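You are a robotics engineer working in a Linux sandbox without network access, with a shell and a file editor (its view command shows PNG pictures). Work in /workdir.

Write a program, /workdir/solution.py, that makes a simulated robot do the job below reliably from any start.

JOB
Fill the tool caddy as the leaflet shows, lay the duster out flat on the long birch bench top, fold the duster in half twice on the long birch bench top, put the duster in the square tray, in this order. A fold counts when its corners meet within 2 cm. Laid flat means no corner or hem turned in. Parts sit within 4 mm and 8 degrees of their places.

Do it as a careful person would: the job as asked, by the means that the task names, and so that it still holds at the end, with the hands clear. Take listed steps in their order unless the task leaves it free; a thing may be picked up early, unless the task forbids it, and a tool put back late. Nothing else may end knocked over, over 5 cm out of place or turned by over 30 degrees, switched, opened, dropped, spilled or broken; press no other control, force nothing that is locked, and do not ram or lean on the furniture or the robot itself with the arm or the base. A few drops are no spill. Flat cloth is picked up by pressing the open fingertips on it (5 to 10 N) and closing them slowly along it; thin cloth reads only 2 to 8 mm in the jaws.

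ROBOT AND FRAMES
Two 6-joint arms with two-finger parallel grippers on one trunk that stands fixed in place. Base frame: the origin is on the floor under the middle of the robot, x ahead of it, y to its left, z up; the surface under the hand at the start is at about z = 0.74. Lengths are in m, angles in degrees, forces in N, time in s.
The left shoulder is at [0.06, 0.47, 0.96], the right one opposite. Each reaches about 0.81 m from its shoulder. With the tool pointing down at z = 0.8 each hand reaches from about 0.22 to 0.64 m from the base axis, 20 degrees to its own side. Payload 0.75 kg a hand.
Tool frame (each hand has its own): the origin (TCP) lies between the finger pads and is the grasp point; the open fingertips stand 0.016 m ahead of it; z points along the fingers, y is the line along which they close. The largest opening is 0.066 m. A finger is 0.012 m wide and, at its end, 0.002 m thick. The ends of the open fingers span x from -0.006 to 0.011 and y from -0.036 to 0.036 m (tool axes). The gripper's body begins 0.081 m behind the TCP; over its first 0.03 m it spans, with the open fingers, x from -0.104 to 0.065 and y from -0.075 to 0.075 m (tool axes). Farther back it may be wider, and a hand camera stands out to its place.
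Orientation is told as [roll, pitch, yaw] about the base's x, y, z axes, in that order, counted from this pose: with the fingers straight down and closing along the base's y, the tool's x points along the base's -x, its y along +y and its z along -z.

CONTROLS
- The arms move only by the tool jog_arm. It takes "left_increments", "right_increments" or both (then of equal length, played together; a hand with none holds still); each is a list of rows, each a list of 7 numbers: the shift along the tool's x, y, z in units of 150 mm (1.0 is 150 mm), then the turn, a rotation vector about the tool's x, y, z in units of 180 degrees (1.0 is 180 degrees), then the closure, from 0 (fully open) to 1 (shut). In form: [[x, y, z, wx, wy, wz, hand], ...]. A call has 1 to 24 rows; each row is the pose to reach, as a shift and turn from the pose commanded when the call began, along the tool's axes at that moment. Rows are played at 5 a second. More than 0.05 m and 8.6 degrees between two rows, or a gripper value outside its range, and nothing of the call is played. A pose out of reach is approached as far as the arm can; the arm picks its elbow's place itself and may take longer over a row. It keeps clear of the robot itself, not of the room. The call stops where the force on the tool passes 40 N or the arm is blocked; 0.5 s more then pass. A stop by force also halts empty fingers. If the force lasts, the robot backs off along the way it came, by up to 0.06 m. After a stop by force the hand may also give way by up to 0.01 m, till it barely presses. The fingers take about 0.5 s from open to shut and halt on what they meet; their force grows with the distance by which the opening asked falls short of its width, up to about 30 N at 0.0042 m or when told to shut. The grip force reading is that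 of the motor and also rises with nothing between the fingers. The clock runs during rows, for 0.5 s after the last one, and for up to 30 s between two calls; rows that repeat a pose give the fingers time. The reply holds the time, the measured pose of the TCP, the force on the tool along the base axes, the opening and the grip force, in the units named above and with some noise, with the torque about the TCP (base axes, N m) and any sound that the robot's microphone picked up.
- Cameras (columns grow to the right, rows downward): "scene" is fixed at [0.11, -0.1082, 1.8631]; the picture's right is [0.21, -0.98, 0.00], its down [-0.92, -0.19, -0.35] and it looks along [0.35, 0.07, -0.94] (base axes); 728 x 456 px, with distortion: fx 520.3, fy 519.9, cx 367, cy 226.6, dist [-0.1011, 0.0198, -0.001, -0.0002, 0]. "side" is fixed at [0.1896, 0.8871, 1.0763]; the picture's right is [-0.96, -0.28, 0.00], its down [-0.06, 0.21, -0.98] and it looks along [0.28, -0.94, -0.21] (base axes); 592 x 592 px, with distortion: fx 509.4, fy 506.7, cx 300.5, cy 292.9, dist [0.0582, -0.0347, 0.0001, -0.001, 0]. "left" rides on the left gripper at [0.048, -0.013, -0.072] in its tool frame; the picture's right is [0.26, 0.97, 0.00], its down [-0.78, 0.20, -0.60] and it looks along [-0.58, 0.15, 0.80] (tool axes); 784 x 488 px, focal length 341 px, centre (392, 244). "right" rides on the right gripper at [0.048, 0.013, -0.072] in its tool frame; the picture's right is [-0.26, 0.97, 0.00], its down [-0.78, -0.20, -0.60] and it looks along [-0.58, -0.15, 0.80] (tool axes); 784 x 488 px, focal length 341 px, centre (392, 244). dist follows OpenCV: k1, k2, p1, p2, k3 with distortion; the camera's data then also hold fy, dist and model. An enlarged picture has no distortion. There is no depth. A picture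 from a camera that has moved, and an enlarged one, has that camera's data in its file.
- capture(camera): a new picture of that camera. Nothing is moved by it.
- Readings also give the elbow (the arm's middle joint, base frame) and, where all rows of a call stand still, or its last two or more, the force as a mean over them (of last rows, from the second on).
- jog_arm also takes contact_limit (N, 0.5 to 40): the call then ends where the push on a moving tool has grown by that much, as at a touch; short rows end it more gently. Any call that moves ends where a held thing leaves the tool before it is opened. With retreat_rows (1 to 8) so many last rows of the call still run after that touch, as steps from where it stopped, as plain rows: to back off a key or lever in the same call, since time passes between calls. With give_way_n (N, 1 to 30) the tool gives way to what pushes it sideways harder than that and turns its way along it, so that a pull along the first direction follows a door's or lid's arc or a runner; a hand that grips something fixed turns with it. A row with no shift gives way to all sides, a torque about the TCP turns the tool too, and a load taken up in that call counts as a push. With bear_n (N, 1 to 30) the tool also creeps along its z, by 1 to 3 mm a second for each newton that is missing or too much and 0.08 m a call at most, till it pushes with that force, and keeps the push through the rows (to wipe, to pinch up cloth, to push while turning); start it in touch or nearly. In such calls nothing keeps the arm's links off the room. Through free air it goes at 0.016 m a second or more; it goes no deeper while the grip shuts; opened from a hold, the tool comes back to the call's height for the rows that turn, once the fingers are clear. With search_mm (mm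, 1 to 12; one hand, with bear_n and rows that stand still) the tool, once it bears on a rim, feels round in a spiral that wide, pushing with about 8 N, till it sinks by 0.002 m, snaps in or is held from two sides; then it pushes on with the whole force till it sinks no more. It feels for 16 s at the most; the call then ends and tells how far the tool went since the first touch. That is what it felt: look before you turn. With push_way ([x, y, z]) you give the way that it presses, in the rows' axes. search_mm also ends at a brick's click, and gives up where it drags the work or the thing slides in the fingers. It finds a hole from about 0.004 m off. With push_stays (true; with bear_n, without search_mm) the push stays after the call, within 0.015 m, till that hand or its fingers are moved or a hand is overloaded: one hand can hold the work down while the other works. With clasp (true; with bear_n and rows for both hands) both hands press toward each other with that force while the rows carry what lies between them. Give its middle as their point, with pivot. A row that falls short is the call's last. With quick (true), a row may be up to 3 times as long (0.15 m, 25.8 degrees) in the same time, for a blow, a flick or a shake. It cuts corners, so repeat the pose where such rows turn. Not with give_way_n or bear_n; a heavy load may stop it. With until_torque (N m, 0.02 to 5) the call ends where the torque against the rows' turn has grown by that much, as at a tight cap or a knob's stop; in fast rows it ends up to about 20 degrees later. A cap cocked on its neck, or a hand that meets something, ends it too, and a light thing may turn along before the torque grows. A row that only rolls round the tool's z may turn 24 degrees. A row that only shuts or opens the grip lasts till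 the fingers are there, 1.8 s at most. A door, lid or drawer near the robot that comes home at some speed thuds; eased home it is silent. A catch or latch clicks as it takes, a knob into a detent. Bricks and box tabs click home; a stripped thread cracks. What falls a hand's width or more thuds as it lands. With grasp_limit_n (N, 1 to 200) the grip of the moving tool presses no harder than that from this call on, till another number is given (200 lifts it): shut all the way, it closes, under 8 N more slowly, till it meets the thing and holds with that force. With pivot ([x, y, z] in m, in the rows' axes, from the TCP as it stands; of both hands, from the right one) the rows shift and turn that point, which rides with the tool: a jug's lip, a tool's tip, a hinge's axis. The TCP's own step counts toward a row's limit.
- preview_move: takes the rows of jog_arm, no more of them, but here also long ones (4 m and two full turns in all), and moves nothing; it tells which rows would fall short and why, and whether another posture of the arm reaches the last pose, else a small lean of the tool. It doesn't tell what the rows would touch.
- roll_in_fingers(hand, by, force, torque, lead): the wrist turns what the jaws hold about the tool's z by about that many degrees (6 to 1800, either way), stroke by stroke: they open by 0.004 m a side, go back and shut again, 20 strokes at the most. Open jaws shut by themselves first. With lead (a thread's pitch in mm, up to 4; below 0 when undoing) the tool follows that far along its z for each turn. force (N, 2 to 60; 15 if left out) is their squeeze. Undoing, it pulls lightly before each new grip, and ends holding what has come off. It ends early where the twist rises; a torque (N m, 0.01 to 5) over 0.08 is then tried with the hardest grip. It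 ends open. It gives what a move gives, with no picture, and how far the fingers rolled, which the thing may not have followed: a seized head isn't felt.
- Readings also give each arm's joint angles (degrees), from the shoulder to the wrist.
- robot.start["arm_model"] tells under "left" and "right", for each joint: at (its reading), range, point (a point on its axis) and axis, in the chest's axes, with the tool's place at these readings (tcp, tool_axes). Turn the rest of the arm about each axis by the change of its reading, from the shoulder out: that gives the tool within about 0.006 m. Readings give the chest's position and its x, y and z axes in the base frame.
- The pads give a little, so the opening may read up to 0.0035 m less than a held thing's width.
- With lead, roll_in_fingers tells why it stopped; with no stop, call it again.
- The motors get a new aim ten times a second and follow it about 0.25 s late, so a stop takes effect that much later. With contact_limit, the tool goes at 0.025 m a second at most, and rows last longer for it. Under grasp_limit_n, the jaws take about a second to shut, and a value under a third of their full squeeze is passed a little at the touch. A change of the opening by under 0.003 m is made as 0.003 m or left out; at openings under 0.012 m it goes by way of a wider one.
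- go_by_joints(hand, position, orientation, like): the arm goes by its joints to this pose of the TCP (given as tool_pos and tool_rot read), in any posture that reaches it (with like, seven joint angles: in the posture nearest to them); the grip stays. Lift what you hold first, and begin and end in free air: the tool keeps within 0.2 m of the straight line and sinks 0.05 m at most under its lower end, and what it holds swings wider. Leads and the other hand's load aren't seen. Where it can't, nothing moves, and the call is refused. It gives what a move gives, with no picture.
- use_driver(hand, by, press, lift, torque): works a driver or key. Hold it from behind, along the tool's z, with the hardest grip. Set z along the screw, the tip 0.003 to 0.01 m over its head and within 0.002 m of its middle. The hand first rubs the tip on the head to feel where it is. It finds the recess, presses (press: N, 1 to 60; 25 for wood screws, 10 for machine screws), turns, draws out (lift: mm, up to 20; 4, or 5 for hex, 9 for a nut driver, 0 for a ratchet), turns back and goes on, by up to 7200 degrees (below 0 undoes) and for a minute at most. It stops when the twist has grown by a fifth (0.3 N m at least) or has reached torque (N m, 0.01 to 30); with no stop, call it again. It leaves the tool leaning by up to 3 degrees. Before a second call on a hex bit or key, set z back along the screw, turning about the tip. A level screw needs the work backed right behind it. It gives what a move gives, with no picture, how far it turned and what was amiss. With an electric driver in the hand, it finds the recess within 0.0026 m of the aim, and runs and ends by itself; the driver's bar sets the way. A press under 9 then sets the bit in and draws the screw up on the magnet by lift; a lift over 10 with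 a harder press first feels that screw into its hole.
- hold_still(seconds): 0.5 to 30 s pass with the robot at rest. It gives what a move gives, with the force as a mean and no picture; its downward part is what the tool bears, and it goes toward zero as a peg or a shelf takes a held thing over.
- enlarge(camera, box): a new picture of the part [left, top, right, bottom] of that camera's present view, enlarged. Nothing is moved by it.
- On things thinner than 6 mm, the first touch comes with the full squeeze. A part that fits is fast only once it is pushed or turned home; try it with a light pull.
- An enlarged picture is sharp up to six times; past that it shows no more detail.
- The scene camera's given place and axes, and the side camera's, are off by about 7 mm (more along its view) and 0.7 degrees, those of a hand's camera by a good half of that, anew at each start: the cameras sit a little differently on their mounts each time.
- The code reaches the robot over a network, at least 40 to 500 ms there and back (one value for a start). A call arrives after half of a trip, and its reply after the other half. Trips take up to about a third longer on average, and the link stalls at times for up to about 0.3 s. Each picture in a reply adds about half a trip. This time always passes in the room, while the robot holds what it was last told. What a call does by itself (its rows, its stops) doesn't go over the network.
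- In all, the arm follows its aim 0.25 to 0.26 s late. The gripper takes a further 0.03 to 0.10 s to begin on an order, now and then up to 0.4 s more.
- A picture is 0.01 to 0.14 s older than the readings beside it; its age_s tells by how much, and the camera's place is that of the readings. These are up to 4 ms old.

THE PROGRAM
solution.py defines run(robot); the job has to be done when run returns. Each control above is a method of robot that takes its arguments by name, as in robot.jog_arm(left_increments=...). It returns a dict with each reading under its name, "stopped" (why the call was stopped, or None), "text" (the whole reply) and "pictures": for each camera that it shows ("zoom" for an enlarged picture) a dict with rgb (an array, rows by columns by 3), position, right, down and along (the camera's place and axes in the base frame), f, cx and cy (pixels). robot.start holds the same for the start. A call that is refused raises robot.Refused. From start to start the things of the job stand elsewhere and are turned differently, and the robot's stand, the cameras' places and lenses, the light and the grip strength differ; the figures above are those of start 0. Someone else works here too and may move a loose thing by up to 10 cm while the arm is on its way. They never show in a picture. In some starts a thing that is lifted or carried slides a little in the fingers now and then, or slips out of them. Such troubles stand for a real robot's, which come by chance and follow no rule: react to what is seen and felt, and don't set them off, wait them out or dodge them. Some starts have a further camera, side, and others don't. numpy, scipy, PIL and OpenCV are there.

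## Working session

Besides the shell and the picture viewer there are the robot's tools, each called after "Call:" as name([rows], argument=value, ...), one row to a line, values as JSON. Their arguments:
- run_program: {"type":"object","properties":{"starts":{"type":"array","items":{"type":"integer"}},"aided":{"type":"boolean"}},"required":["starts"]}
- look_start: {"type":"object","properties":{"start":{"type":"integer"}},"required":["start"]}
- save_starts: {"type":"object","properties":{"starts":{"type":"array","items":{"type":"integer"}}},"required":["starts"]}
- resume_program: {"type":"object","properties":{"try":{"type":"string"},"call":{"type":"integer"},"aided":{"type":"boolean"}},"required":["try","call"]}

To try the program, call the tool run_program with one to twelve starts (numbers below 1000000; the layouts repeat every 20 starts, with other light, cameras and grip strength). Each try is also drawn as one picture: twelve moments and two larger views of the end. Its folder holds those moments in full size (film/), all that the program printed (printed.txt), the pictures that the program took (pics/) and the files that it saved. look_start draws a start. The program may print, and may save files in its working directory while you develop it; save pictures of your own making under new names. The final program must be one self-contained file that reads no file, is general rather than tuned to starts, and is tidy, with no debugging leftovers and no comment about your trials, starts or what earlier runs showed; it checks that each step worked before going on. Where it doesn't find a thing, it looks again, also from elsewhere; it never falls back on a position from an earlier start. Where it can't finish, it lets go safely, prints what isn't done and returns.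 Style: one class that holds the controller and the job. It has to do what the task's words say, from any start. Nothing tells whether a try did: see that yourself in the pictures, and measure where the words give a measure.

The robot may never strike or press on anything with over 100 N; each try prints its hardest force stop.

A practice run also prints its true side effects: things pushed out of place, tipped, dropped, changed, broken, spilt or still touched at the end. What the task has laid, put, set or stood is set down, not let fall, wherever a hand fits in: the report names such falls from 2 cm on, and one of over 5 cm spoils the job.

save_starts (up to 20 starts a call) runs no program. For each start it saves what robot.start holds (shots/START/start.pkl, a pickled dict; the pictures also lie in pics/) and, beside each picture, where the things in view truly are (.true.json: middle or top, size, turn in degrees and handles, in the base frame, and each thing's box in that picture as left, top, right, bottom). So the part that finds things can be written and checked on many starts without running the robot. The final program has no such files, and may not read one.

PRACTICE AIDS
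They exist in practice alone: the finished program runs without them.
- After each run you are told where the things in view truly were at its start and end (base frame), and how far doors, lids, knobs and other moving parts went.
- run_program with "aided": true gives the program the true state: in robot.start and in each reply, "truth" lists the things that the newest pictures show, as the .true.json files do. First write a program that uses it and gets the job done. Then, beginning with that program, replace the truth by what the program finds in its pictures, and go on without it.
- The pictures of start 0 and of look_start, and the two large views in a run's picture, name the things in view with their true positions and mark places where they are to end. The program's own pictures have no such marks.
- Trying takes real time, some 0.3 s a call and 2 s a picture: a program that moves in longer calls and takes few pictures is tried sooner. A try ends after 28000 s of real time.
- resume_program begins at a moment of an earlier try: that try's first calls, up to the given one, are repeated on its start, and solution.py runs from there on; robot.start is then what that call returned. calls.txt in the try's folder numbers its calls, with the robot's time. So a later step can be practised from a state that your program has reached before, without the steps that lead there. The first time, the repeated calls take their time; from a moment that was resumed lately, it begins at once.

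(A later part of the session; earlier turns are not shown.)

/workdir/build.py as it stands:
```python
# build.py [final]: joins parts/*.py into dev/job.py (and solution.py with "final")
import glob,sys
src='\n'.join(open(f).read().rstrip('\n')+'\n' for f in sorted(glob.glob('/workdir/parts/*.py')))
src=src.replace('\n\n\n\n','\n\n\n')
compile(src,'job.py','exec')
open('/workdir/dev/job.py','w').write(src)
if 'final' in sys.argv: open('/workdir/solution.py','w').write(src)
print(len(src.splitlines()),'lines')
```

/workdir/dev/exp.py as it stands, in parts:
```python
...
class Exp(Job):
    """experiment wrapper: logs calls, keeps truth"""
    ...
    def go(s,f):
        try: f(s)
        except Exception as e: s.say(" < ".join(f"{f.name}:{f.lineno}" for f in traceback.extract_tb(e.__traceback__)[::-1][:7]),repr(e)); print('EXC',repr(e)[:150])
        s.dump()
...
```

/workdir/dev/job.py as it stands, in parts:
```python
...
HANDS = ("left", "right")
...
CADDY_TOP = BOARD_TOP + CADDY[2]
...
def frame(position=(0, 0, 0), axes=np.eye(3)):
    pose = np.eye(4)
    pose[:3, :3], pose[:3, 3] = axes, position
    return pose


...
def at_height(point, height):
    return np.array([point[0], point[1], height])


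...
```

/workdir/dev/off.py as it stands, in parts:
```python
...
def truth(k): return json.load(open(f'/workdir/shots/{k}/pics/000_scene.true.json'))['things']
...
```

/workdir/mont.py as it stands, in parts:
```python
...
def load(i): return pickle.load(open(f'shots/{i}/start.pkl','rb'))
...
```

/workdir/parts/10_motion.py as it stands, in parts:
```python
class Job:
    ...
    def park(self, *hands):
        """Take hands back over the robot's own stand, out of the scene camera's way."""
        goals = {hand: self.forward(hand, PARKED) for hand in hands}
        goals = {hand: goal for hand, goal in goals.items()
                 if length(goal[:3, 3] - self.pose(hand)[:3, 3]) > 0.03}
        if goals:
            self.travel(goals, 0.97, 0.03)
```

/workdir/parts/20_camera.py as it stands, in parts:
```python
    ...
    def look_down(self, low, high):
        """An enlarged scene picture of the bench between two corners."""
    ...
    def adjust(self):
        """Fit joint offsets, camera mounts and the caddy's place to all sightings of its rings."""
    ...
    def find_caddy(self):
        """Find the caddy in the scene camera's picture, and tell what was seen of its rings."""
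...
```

```bash
cd /workdir && cat parts/20_camera.py parts/50_cloth_moves.py dev/exp.py dev/off.py solution.py
```

```text
    # ---- Cameras and calibration ----

    def view(self, camera, picture):
        """A picture together with the calibrated pose of its camera."""
        left, _, right = np.linalg.svd(np.c_[picture["right"], picture["down"], picture["along"]])
        view = Record(camera=camera, rgb=picture["rgb"], shades=shades(picture["rgb"]),
                      given=frame(picture["position"], left @ right), bend=picture.get("dist"),
                      focal=np.array([picture["f"], picture.get("fy", picture["f"])]),
                      centre=np.array([picture["cx"], picture["cy"]]),
                      joints=self.read_joints(camera) if camera in HANDS else None)
        if camera in HANDS:
            view.on_tool = np.linalg.inv(self.forward(camera, view.joints)) @ view.given
        view.pose = self.camera_pose(view)
        return view

    def camera_pose(self, view):
        mount = nudge(self.mounts[view.camera])
        if view.camera in HANDS:
            tool = self.forward(view.camera, view.joints + self.offsets[view.camera])
            return tool @ view.on_tool @ mount
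        given = (self.scene or view).given
        return given @ mount @ np.linalg.inv(given) @ view.given

    def look(self, hand):
        return self.view(hand, self.call("capture", camera=hand)["pictures"][hand])

    def look_down(self, low, high):
        """An enlarged scene picture of the bench between two corners."""
        corners = [(x, y, z) for x in (low[0], high[0]) for y in (low[1], high[1])
                   for z in (BENCH, BENCH + 0.09)]
        size = self.scene.rgb.shape[1::-1]
        pixels = np.clip(project(self.scene, corners, self.camera_pose(self.scene)), 0, size)
        box = np.r_[pixels.min(0), pixels.max(0)].astype(int).tolist()
        return self.view("scene", self.call("enlarge", camera="scene", box=box)["pictures"]["zoom"])

    def search_caddy(self, view, low, high, yaws, leeway):
        """Seek the pattern of rings and dark holes on the level of the caddy's top.

        Tells how well it matches, the caddy's pose, and where each ring was seen.
        """
        cell = 0.0015
        grid = ground(low, high, CADDY_TOP, cell)
        plan = sample(view.shades, project(view, grid))
        plan = np.where(np.isnan(plan), np.float32([*WOOD, 5.0]), plan)
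        dark = cv2.filter2D(plan[..., 2], -1, annulus(0.020, 0.024, cell) - annulus(0, 0.009, cell))
        marks = {name: 0.15 * np.clip(dark, 0, 0.8) for name in HOLES}
        for name, (radius, tint) in RINGS.items():
            tinted = plan[..., :2] @ np.float32(np.array(tint) / np.dot(tint, tint))
            ridge = annulus(radius - 0.0015, radius + 0.0015, cell)
            sides = (annulus(radius + 0.004, radius + 0.007, cell), annulus(0, radius - 0.004, cell))
            marks[name] = marks[name] + np.minimum(*[cv2.filter2D(tinted, -1, ridge - side)
                                                     for side in sides]).clip(0, 0.3)
        width = 2 * round(leeway / cell) + 1
        spread = {name: cv2.dilate(mark, np.ones((width, width))) + 0.1 * mark
                  for name, mark in marks.items()}
        best = (-1.0, None)
        for yaw in yaws:
            steps = {name: np.round(turn([0, 0, yaw])[:2, :2] @ hole / cell).astype(int)
                     for name, hole in HOLES.items()}
            total = sum(np.roll(spread[name], -step, (0, 1)) for name, step in steps.items())
            if total.max() > best[0]:
                middle = np.unravel_index(total.argmax(), total.shape)
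                best = (total.max(), frame(grid[middle], turn([0, 0, yaw])))
        seen = {}
        for name in RINGS:
            near = length(grid - self.hole(name, best[1])) < 1.5 * leeway + 0.002
            if near.any() and marks[name][near].max() > 0.15:
                seen[name] = grid[near][marks[name][near].argmax()]
        return best[0], best[1], seen

    def hole(self, name, caddy=None):
        return carry(self.caddy if caddy is None else caddy, (*HOLES[name], 0))

    def fit_rings(self, view, rough=None):
        """Where the caddy's rings say that the camera is; None if too little of them shows."""
        spokes = np.tile(circle(36), (len(RINGS), 1)) @ self.caddy[:3, :3].T
        points = np.concatenate([self.hole(name) + radius * spokes[:36]
                                 for name, (radius, _) in RINGS.items()])
        tints = np.repeat([tint for _, tint in RINGS.values()], 36, 0)
        rows = np.arange(len(points))
        change = np.zeros(6)
        if rough:
            middles = np.array([self.hole(name) for name in rough])
            pixels = project(view, list(rough.values()))
            change = least_squares(lambda six: np.r_[
                (project(view, middles, view.pose @ nudge(six)) - pixels).ravel(),
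                six[:3] / 0.008, six[3:] / 0.05], change, loss="soft_l1", f_scale=2).x
        for span in (0.005, 0.004, 0.003, 0.003):
            pose = view.pose @ nudge(change)
            radii = np.r_[np.linspace(-span, span, 25), span + 0.0005, span + 0.001]
            pixels = project(view, points[:, None] + radii[:, None] * spokes[:, None], pose)
            colours = sample(view.shades, pixels)[..., :2]
            wood = colours[:, 24:].mean(1)
            colours = np.nan_to_num(colours[:, :25] - wood[:, None])
            share = (colours * tints[:, None]).sum(-1) / (tints ** 2).sum(-1)[:, None]
            peak = share.max(1)
            ridge = np.clip(share - 0.5 * peak[:, None], 0, None)
            stray = length(colours[rows, share.argmax(1)] - peak[:, None] * tints)
            good = ((peak > 0.25) & (stray < 0.35 * peak + 0.05) & (ridge[:, 0] + ridge[:, -1] == 0)
                    & (length(wood - WOOD) < 0.33) & (length(np.ptp(pixels, axis=1)) > 3))
            if good.sum() < 24:
                return None
            found = (ridge[good, :, None] * pixels[good, :25]).sum(1) / ridge[good].sum(1)[:, None]
            along = (project(view, points + 0.001 * np.cross(UP, spokes), pose)
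                     - project(view, points, pose))[good]
            across = unit(along[:, ::-1] * [-1, 1])
            fit = least_squares(lambda six: np.r_[
                ((project(view, points[good], view.pose @ nudge(six)) - found) * across).sum(1),
                six[:3] * 10, six[3:] * 3], change, loss="soft_l1", f_scale=0.3)
            change = fit.x
        if np.median(np.abs(fit.fun)) > 0.6:
            return None
        return Record(view=view, rings=good.reshape(len(RINGS), -1).sum(1),
                      pose=np.linalg.inv(self.caddy) @ view.pose @ nudge(change),
                      spread=0.09 * np.linalg.inv(fit.jac.T @ fit.jac))

    def adjust(self):
        """Fit joint offsets, camera mounts and the caddy's place to all sightings of its rings."""
        play = np.diag(np.repeat([0.0007, 0.002], 3) ** 2)
        weights = [np.linalg.cholesky(np.linalg.inv(
            seen.spread + play * (1 if seen.view.camera in HANDS else 0.01))).T
            for seen in self.sightings]
        doubt = np.r_[np.tile(DEGREE * np.array([1.2, 1.2, 1.2, 3, 3, 3]), 2),
                      np.tile(np.repeat([0.003, 0.005], 3), 2),
                      [0.006, 0.006, 0.01, 0.01, 0.01, 0.01], [1, 1, 1]]

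        def misses(values):
            self.offsets = dict(zip(HANDS, values[:12].reshape(2, 6)))
            self.mounts = dict(zip(HANDS + ("scene",), values[12:30].reshape(3, 6)))
            self.caddy = frame(at_height(values[30:], CADDY_TOP), turn(values[32] * UP))
            return np.concatenate([values / doubt] + [
                weight @ difference(self.caddy @ seen.pose, self.camera_pose(seen.view))
                for seen, weight in zip(self.sightings, weights)])

        values = np.concatenate([*self.offsets.values(), *self.mounts.values(),
                                 self.caddy[:2, 3], [heading(self.caddy[:, 0])]])
        fit = least_squares(misses, values, loss="soft_l1", f_scale=2, x_scale=np.minimum(doubt, 0.02),
                            ftol=1e-4)
        return misses(fit.x)[len(doubt):].reshape(-1, 6)

    def find_caddy(self):
        """Find the caddy in the scene camera's picture, and tell what was seen of its rings."""
        low, high = (0.2, -0.6), (0.72, 0.6)
        for _ in range(3):
            view = self.look_down(low, high)
            _, caddy, _ = self.search_caddy(view, low, high, np.arange(0, 360, 4) * DEGREE, 0.002)
            near = caddy[:2, 3] - 0.12, caddy[:2, 3] + 0.12
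            view = self.look_down(*near)
            _, self.caddy, rough = self.search_caddy(
                view, *near, heading(caddy[:, 0]) + np.arange(-6, 7) * DEGREE, 0.002)
            seen = self.fit_rings(view, rough)
            if seen and (seen.rings > 8).sum() >= 3:
                return seen
        raise RuntimeError("the caddy was not found")

    def viewpoint(self, hand, target, axes, distance):
        """The tool pose with these axes from which its camera sees a target above the fingers."""
        sight = unit(np.array([-0.27, -0.12 * SIDE[hand], 0.95]))
        return frame(target - axes @ (distance * sight + HAND_CAMERA), axes)

    def calibration_poses(self, hand, count):
        """Poses that see the caddy steeply from within reach and differ as much as they can."""
        middle = self.caddy[:3, 3]
        poses = [self.viewpoint(hand, middle, pointing(*DEGREE * np.array(angles)), distance)
                 for *angles, distance in product(SIDE[hand] * np.arange(-40, 121, 20),
                                                  range(-9, 45, 6), (-18, 0, 18), (0.21, 0.25, 0.3))]
        poses = [pose for pose in poses if pose[2, 3] > 0.895 and self.slack(hand, pose) > 0.03
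                 and carry(pose, (-0.12, 0, -0.11))[0] < middle[0] + 0.16]
        slants = np.arccos([unit(carry(pose, HAND_CAMERA) - middle)[2] for pose in poses])
        poses = [pose for pose, slant in zip(poses, slants)
                 if slant < max(40 * DEGREE, slants.min() + 14 * DEGREE)]
        joints = np.array([self.inverse(hand, pose) for pose in poses]) * [2, 2, 1, 2, 2, 0.7]
        chosen = [length(joints - joints.mean(0)).argmin()]
        while len(chosen) < min(count, len(poses)):
            chosen.append(length(joints[:, None] - joints[chosen]).min(1).argmax())
        chosen[1:7] = sorted(chosen[1:7], key=lambda index: joints[index, 5])
        return [poses[index] for index in chosen]

    def calibrate(self, hand):
        """Learn the arm's joint offsets and its camera's mount by looking at the caddy."""
        count = 0
        for pose in self.calibration_poses(hand, 16):
            self.move({hand: self.route(hand, pose, 0.9)})
            view = self.look(hand)
            seen = self.fit_rings(view) if count > 2 else None
            if not seen:
                middle = self.caddy[:2, 3]
                yaws = heading(self.caddy[:, 0]) + np.arange(-12, 13, 2) * DEGREE
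                *_, rough = self.search_caddy(view, middle - 0.16, middle + 0.16, yaws, 0.005)
                seen = self.fit_rings(view, rough) if len(rough) >= 3 else None
            if seen and (seen.rings > 8).sum() >= 3:
                self.sightings.append(seen)
                self.adjust()
                count += 1
            if count == 7:
                break
        if count < 3:
            raise RuntimeError(f"the {hand} hand's camera did not see the caddy")
    # ---- Seeing and handling cloth ----

    def see_cloth(self):
        """The duster's outline on the bench, and the tips that stick out of it."""
        self.park(*HANDS)
        cell = 0.001
        low, high = self.area.middle[:2] - (0.22, 0.27), self.area.middle[:2] + (0.28, 0.27)
        view = self.look_down(low, high)
        grid = ground(low, high, BENCH + 0.003, cell)
        blue = np.nan_to_num(sample(view.shades, project(view, grid))[..., 1])
        bench, yellow = np.median(blue[(blue < -0.15) & (blue > -0.65)]), np.percentile(blue, 3)
        labels, _ = ndimage.label(ndimage.binary_opening(blue < (bench + yellow) / 2, iterations=2))
        mask = ndimage.binary_fill_holes(labels == np.bincount(labels[labels > 0]).argmax())
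        contour = max(cv2.findContours(np.uint8(mask), cv2.RETR_EXTERNAL, cv2.CHAIN_APPROX_NONE)[0],
                      key=len)[:, 0, ::-1]
        outline, inside = grid[tuple(contour.T)], grid[mask]
        cover = cv2.filter2D(np.float32(mask), -1, annulus(0, 0.025, cell))[tuple(contour.T)]
        cover = ndimage.gaussian_filter1d(cover, 2, mode="wrap")
        tips = []
        for index in np.flatnonzero((cover == ndimage.minimum_filter1d(cover, 41, mode="wrap"))
                                    & (cover < 0.44)):
            near = inside[length(inside - outline[index]) < 0.03]
            tips.append(Record(point=outline[index], angle=360 * cover[index],
                               inward=unit(near.mean(0) - outline[index])))
        return Record(view=view, outline=outline, inside=inside, tips=tips, middle=inside.mean(0),
                      size=len(inside) * cell ** 2)

    def fingertip(self, hand):
        return carry(self.pose(hand), FINGERTIP * UP)

    def pinch_axes(self, hand, point, closing, freedom=30):
        """Level-jawed tool axes for a pinch that closes along about the heading `closing`."""
        outward = heading(point - self.links[hand].shoulder)
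        options = []
        for swerve, flip, lean in product(range(-90, 90, 10), (-90, 90), range(-45, 46, 5)):
            yaw = closing + (swerve + flip) * DEGREE
            cost = (abs(lean) + 0.3 * abs(swerve) + 3 * max(0, abs(swerve) - freedom)
                    + 12 * (1 - np.cos(yaw - outward)))
            options.append((cost, yaw, lean * DEGREE))
        for _, yaw, lean in sorted(options):
            axes = pointing(yaw, lean)
            if self.slack(hand, frame(point - FINGERTIP * axes[:, 2], axes)) > 0.03:
                return axes
        return None

    def pinch(self, hand, point, axes, width=0.04, force=6):
        """Press the open fingertips on the cloth, close them along it, and lift it a little."""
        low = frame(point - FINGERTIP * axes[:, 2], axes)
        self.closure[hand] = 1 - width / FULL_OPENING
        self.move({hand: self.route(hand, shifted(low, 0.05 * UP), 0.87)})
        self.move({hand: shifted(low, 0.012 * UP)}, stride=0.015)
        self.trim(hand, FINGERTIP * UP, point, 0.002, 2)
        self.move({hand: shifted(self.pose(hand), UP * (BENCH - 0.003 - self.fingertip(hand)[2]))},
                  stride=0.008)
        closing = np.r_[[self.closure[hand]] * 4, np.linspace(self.closure[hand], 1, 9), 1]
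        if self.play({hand: [self.joints(hand)] * len(closing)}, {hand: closing}, bear_n=force,
                     push_way=(-axes[2]).tolist()):
            self.set_opening([hand], 0, 3)
        self.move({hand: shifted(self.pose(hand), 0.025 * UP)}, stride=0.009)
        self.yaws[hand] = heading(-axes[:, 0])
        return self.opening(hand) > 0.0008

    def pinch_tip(self, hand, tip, inset=0.016):
        point = tip.point + inset * tip.inward
        axes = self.pinch_axes(hand, point, heading(tip.inward) + np.pi / 2)
        return axes is not None and self.pinch(hand, point, axes)

    def lead_cloth(self, paths, stride=0.025, **options):
        """Take fingertips through points, with the hands as upright as their reach allows."""
        return self.move({hand: [self.eased(hand, frame(point + FINGERTIP * UP,
                                                        pointing(self.yaws[hand])), FINGERTIP, 0.1)
                                 for point in path] for hand, path in paths.items()}, stride, **options)

    def let_go(self, *hands, width=0.03):
        self.set_opening(hands, width, 3)
        self.move({hand: shifted(self.pose(hand), 0.07 * UP) for hand in hands})

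    def spot(self, ahead, left, height):
        """A point over the free part of the bench, counted from its middle."""
        return self.area.middle + (ahead, left, height)

    def lead_pair(self, path, span, **options):
        """Take the two hands, `span` apart, through (ahead, height) points."""
        shift = -max(0.0, span / 2 - 0.125)
        return self.lead_cloth({hand: [self.spot(ahead, shift - SIDE[hand] * span / 2, height)
                                       for ahead, height in path] for hand in HANDS}, **options)

    def drag_out(self, tip):
        """Let the duster hang from one tip and lay it out behind that tip."""
        if not self.pinch_tip("right", tip):
            return False
        here = self.fingertip("right")
        self.yaws["right"] = 0.0
        self.lead_cloth({"right": [here + 0.12 * UP, self.spot(0.12, -0.1, 0.41),
                                   self.spot(0.19, -0.14, 0.40), self.spot(0.13, -0.1, 0.35),
                                   self.spot(-0.08, 0.07, 0.05), self.spot(-0.115, 0.1, 0.012)]})
        self.let_go("right")
        return True

    def stretch(self, span):
        """Widen the hands until the cloth between them is taut; tells how far apart they are."""
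        for span in np.arange(span, 0.4, 0.015):
            self.lead_pair([(0.0, 0.32)], span)
            apart = self.fingertip("left") - self.fingertip("right")
            pull = np.subtract(self.state["right_wrist_force"], self.state["left_wrist_force"])
            self.say('stretch', round(span, 3), round(length(apart), 3), round(pull @ unit(apart) / 2, 1))
            if span - length(apart) > 0.014:
                break
        return length(apart)

    def spread(self, left, right):
        """Hold the duster taut by two tips and lay it down by drawing it toward the robot."""
        if not (self.pinch_tip("left", left) and self.pinch_tip("right", right)):
            self.let_go(*HANDS)
            return None
        span = length(self.fingertip("left") - self.fingertip("right")) - 0.01
        self.lead_cloth({hand: [self.fingertip(hand) + 0.1 * UP] for hand in HANDS})
        self.yaws = {hand: SIDE[hand] * 25 * DEGREE for hand in HANDS}
        self.lead_pair([(0.0, 0.32)], span)
        span = self.stretch(span + 0.015)
        self.side('hang')
        self.lead_pair([(0.17, 0.29), (0.14, 0.24), (-0.08, 0.035), (-0.12, 0.008)], span)
        self.let_go(*HANDS)
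        return span
import sys,time,pickle,traceback
from job import *
import job
np.set_printoptions(precision=1,suppress=True,linewidth=200)
class Exp(Job):
    """experiment wrapper: logs calls, keeps truth"""
    def __init__(s,robot,resume=None,closure=None):
        s.n=0; s.t0=time.time(); s.log=[]; s.truth={}; s.views=[]; s.note(robot.start)
        if resume is None:
            super().__init__(robot); s.sidepic=robot.start['pictures'].get('side'); return
        s.robot=robot; s.state=robot.start; s.restore(resume); s.sightings=[]; s.views=[None]
        if not hasattr(s,'sidepic'): s.sidepic=pickle.load(open(f"/workdir/shots/{resume.split('start')[1].split('/')[0]}/start.pkl",'rb'))['pictures']['side']
        if 'left_tool_pos' not in s.state: s.call('hold_still',seconds=.5)
        for h in HANDS:
            s.lead[h]=np.zeros(6); s.lead[h][1:3]=s.strain(h); s.closure[h]=1. if s.opening(h)<.012 else 1-s.opening(h)/FULL_OPENING
    def note(s,r):
        if r.get('truth'):
            s.all=r['truth']
            for t in r['truth']: s.truth[t['name']]=t
    def call(s,control,**kw):
        r=super().call(control,**kw); s.n+=1; s.note(r)
        s.log.append((control,kw,{k:v for k,v in r.items() if k not in('pictures','text')}))
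        if r.get('stopped') and 'contact_limit' not in kw: s.say('STOP',r['stopped'])
        return r
    def view(s,camera,picture):
        v=super().view(camera,picture)
        s.views.append((s.n,{k:x for k,x in vars(v).items() if k not in('rgb','shades')},getattr(s,'all',None),s.state.get(camera+'_gripper_width'))); return v
    def say(s,*a):
        with open('out.txt','a') as f: print(f"[{s.n} {s.state['clock']:.0f}s {time.time()-s.t0:.0f}r]",*a,file=f)
    def keep(s):
        return {k:v for k,v in vars(s).items() if k not in('robot','state','log','views','n','t0','truth','all','sightings')}
    def mark(s,name):
        pickle.dump((s.n,s.keep()),open(name+'.pkl','wb')); s.say('MARK',name)
    def restore(s,path):
        n,d=pickle.load(open(path,'rb')); vars(s).update(d); s.n=n
    def dump(s): pickle.dump((s.log,s.views,s.keep()),open('log.pkl','wb'))
    def go(s,f):
        try: f(s)
        except Exception as e: s.say(" < ".join(f"{f.name}:{f.lineno}" for f in traceback.extract_tb(e.__traceback__)[::-1][:7]),repr(e)); print('EXC',repr(e)[:150])
        s.dump()
    def prep(s,hands=HANDS):
        s.park(*HANDS); s.sightings.append(s.find_caddy()); s.adjust()
        c=np.array(s.truth['tool caddy']['centre']); s.tc=frame(at_height(c,CADDY_TOP))
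        for h in hands: s.calibrate(h); s.park(h)
        s.fix=s.caddy@np.linalg.inv(s.tc); s.yaws={}; c=s.caddy[:3,3]; s.area=Record(middle=np.array([c[0]-.105,c[1]-.285,BENCH]))
        s.say('cal',len(s.sightings),s.fix[:3,3]*1000,*[np.degrees(s.offsets[h]) for h in HANDS]); s.mark('cal')
    def corners(s): return carry(s.fix,s.truth['duster']['own_corners'])
    def see_cloth(s):
        c=super().see_cloth(); s.draw(c.view,'see',c); return c
    def snap(s,tag=''):
        m=s.area.middle; v=s.look_down(m[:2]-.22,m[:2]+.22); s.draw(v,tag)
    def draw(s,v,tag,c=None):
        m=s.area.middle; lo,hi=m[:2]-(.19,.22),m[:2]+(.25,.22); g=ground(lo,hi,BENCH+.003,.001)[::-1,::-1]
        t=np.ascontiguousarray(np.nan_to_num(sample(v.rgb.astype(np.float32),project(v,g))).astype(np.uint8))
        px=lambda p:(int((g[0,0,1]-p[1])*1000),int((g[0,0,0]-p[0])*1000))
        if c:
            for q in c.tips: cv2.line(t,px(q.point),px(q.point+.016*q.inward),(0,0,255),1); cv2.putText(t,str(int(q.angle)),px(q.point-.012*q.inward),0,.45,(0,0,255),1)
        msg=[tag,c and round(c.size/DUSTER**2,2)]
        if 'duster' in s.truth:
            d=s.truth['duster']
            for i,p in enumerate(s.corners()): cv2.circle(t,px(p),2,(255,0,0),-1); cv2.putText(t,str(i),px(p-[.004,.004,0]),0,.5,(255,0,0),1)
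            msg+=['open',d['lies_open'],'top',d['top_z'],((s.corners()-m)*1000).round().astype(int).tolist()]
        cv2.imwrite(f's{s.n:03d}_{tag}.png',t[:,:,::-1]); s.say(*msg)
    def rep(s,h,tag=''): s.say(tag,h,s.fingertip(h)*1000,'F',s.state[h+'_wrist_force'],'w',s.opening(h),s.state[h+'_finger_force'],s.state['stopped'])
    def side(s,tag=''):
        p=s.sidepic
        if p is None: return
        from u import proj
        c=s.caddy[:3,3]; uv=proj(p,np.array([[x,c[1]-y,z] for x in (c[0]-.27,c[0]+.12) for y in (.28,.4) for z in (.73,1.17)]))
        box=np.clip(np.r_[uv.min(0),uv.max(0)],0,591).astype(int).tolist()
        r=s.robot.enlarge(camera='side',box=box); s.note(r); z=r['pictures']['zoom']['rgb']; s.n+=1; s.views.append(None)
        if 'duster' in s.truth: s.say('side',tag,((s.corners()-s.area.middle)*1000).round().astype(int).tolist())
        k=440/max(z.shape); cv2.imwrite(f's{s.n:03d}_side_{tag}.png',cv2.resize(z,None,fx=k,fy=k,interpolation=cv2.INTER_AREA)[:,:,::-1])
# offline helpers
import sys; sys.path.insert(0,'/workdir/dev')
import json,glob,pickle,time,warnings
from job import *
from u import loadpic,save
np.set_printoptions(precision=1,suppress=True,linewidth=200)
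def fake(k):
    st=pickle.load(open(f'/workdir/shots/{k}/start.pkl','rb'))
    return Job(Record(start=st,Refused=ValueError))
def truth(k): return json.load(open(f'/workdir/shots/{k}/pics/000_scene.true.json'))['things']
def thing(ts,name): return [t for t in ts if t['name']==name][0]
def runviews(run):
    """views of a run as Records (calibrated poses as they were), with truth"""
    log,views,keep=pickle.load(open(f'/workdir/runs/{run}/log.pkl','rb')); out=[]
    fs=[f for f in sorted(glob.glob(f'/workdir/runs/{run}/pics/*.png'),key=lambda f:int(f.split('/')[-1].split('_')[0])) if '/000_' not in f]
    vs=views[1:]; fs=fs[len(fs)-len(vs):]
    for e,f in zip(vs,fs):
        if e is None: continue
        n,d,tr,w=e
        v=Record(**d); v.rgb=cv2.imread(f)[:,:,::-1].copy(); v.shades=shades(v.rgb); v.n=n; v.truth=tr; v.width=w; v.file=f; out.append(v)
    return out,keep,log
import sys; sys.path.insert(0,'/workdir/dev')
from exp import *
def main(s):
    h='right'; s.yaws[h]=0.
    s.lead_cloth({h:[s.spot(.1,-.05,.41)]}); s.side('a')
    s.call('hold_still',seconds=3); s.side('b')
    def shake(d,n):
        R=s.pose(h)[:3,:3]; v=R.T@np.array(d)/.15
        rows=[[*map(float,v*k),0,0,0,1] for k in [1,0]*n+[0,0]]
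        s.call('jog_arm',right_increments=rows,quick=True)
    shake([0,0,.08],4); s.side('up')
    shake([-.12,0,0],4); s.side('x')
    s.yaws[h]=1.5; s.lead_cloth({h:[s.spot(.1,-.05,.41)]}); s.side('turned')
    s.yaws[h]=-1.5; s.lead_cloth({h:[s.spot(.1,-.05,.41)]}); s.side('turned')
def run(robot): Exp(robot,'/workdir/runs/011_start9/cal.pkl').go(main)
```

View /workdir/start0/pics/000_scene.png

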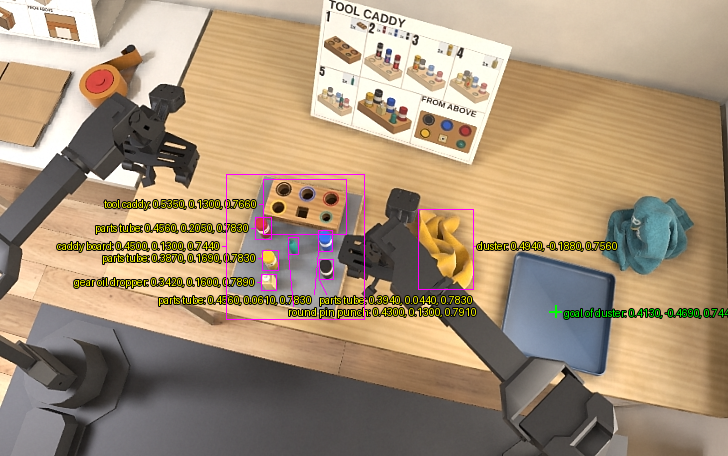

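```bash
cd /workdir && python -c "
import json
d=json.load(open('shots/2/pics/000_scene.true.json'))
for t in d['things']: print(json.dumps(t)[:700])
print([k for k in d])
"; ls runs; ls v | head -50
```

```text
{"name": "parts tube", "centre": [0.402, 0.077, 0.783], "size": [0.027, 0.027, 0.068], "yaw": -96.0, "tilt": 0, "foot_top_z": [0.749, 0.817], "box": [400, 211, 414, 227]}
{"name": "parts tube", "centre": [0.425, -0.045, 0.754], "size": [0.027, 0.027, 0.068], "yaw": 176.0, "tilt": 89, "foot_top_z": [0.735, 0.772], "box": [339, 227, 369, 238]}
{"name": "parts tube", "centre": [0.346, 0.179, 0.783], "size": [0.027, 0.027, 0.068], "yaw": -51.0, "tilt": 0, "foot_top_z": [0.749, 0.817], "box": [442, 185, 458, 201]}
{"name": "parts tube", "centre": [0.319, 0.115, 0.783], "size": [0.027, 0.027, 0.068], "yaw": -16.0, "tilt": 0, "foot_top_z": [0.749, 0.817], "box": [415, 174, 429, 191]}
{"name": "gear oil dropper", "centre": [0.369, 0.024, 0.789], "size": [0.024, 0.024, 0.08], "yaw": -145.0, "tilt": 0, "foot_top_z": [0.749, 0.829], "box": [376, 197, 390, 214]}
{"name": "round pin punch", "centre": [0.38, 0.13, 0.791], "size": [0.018, 0.018, 0.084], "yaw": -90.0, "tilt": 0, "foot_top_z": [0.749, 0.833], "box": [423, 204, 434, 214]}
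{"name": "duster", "centre": [0.437, -0.135, 0.757], "corners": [[0.315, -0.165, 0.741], [0.526, -0.177, 0.75], [0.537, -0.094, 0.741], [0.435, -0.047, 0.74]], "top_z": 0.794, "own_corners": [[0.537, -0.094, 0.741], [0.526, -0.177, 0.75], [0.338, -0.13, 0.742], [0.435, -0.047, 0.74]], "lies_open": 0.25, "box": [284, 190, 352, 280]}
{"name": "long birch bench top", "top": [0.62, -0.16, 0.74], "size": [1.4, 0.8], "yaw": -90.0}
{"name": "square tray", "top": [0.384, -0.455, 0.744], "size": [0.216, 0.216], "yaw": -87.0}
{"name": "tool caddy", "centre": [0.485, 0.13, 0.766], "size": [0.172, 0.092, 0.034], "yaw": -90.0, "tilt": 0, "foot_top_z": [0.749, 0.783], "box": [393, 233, 470, 276]}
{"name": "caddy board", "centre": [0.4, 0.13, 0.744], "size": [0.25, 0.3, 0.009], "yaw": -90.0, "tilt": 0, "foot_top_z": [0.74, 0.749], "box": [372, 156, 484, 285]}
{"name": "square tray", "centre": [0.384, -0.455, 0.752], "size": [0.23, 0.23, 0.025], "yaw": -87.0, "tilt": 0, "foot_top_z": [0.74, 0.765], "box": [132, 169, 232, 273]}
['time_s', 'things']
002_start0
003_start0
003_start5
003_start7
003_start8
004_start0
004_start7
005_start13
005_start4
005_start7
006_start0
007_start0
007_start15
007_start7
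007_start8
008_start0
009_start0
009_start15
009_start7
009_start9
010_start0
010_start7
010_start9
011_start0
011_start15
011_start7
011_start9
012_start9
a.png
m0.png
m1.png
m2.png
m3.png
m4.png
```

```bash
cd /workdir && cat > solution.py <<'E'
import sys; sys.path.insert(0,'/workdir/dev')
from exp import *
def main(s):
    s.park(*HANDS); s.sightings.append(s.find_caddy()); s.adjust()
    c=np.array(s.truth['tool caddy']['centre']); s.tc=frame(at_height(c,CADDY_TOP)); s.fix=s.caddy@np.linalg.inv(s.tc)
    c=s.caddy[:3,3]
    s.look_down(c[:2]-(.27,.26),c[:2]+(.08,.16))
    s.look_down(c[:2]-(.32,.85),c[:2]+(.2,.2))
    s.look_down(c[:2]-(.3,.56),c[:2]+(.18,-.02))
def run(robot): Exp(robot).go(main)
E
python build.py; cat dev/u.py tile.py
```

```text
694 lines
import numpy as np, cv2, json, pickle
def loadpic(path):
    p=json.load(open(path[:-4]+'.json'))
    for k in ('position','right','down','along','dist'):
        if k in p: p[k]=np.array(p[k],float)
    p['rgb']=cv2.imread(path)[:,:,::-1].copy()
    return p
def proj(p,P):
    P=np.asarray(P,float); d=P-p['position']
    x=d@p['right']; y=d@p['down']; z=d@p['along']
    x=x/z; y=y/z
    if 'dist' in p:
        k1,k2,p1,p2,k3=p['dist']; r=x*x+y*y; g=1+k1*r+k2*r*r+k3*r**3
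        x,y=x*g+2*p1*x*y+p2*(r+2*x*x), y*g+p1*(r+2*y*y)+2*p2*x*y
    return np.stack([p['cx']+p['f']*x,p['cy']+p.get('fy',p['f'])*y],-1)
def top(p,x0,x1,y0,y1,z,res):
    X,Y=np.meshgrid(np.arange(x1,x0,-res),np.arange(y1,y0,-res),indexing='ij')
    uv=proj(p,np.stack([X,Y,np.full_like(X,z)],-1)).astype(np.float32)
    return cv2.remap(p['rgb'],uv[...,0],uv[...,1],cv2.INTER_LINEAR)
def save(name,im): cv2.imwrite(name,im[:,:,::-1] if im.ndim==3 else im)
import sys,cv2,numpy as np
# tile.py out cols scale files...
out,cols,sc=sys.argv[1],int(sys.argv[2]),float(sys.argv[3])
import os
if os.path.exists(out): os.remove(out)
ims=[]
for f in [f for f in sys.argv[4:] if os.path.exists(f)]:
    im=cv2.imread(f); im=cv2.resize(im,None,fx=sc,fy=sc,interpolation=cv2.INTER_AREA if sc<1 else cv2.INTER_CUBIC)
    cv2.putText(im,f.split('/')[-1][:-4],(3,14),0,0.5,(0,0,255),1,cv2.LINE_AA); ims.append(im)
h=max(i.shape[0] for i in ims); w=max(i.shape[1] for i in ims)
rows=(len(ims)+cols-1)//cols
M=np.zeros((rows*h,cols*w,3),np.uint8)
for k,i in enumerate(ims): M[k//cols*h:k//cols*h+i.shape[0],k%cols*w:k%cols*w+i.shape[1]]=i
cv2.imwrite(out,M)
```

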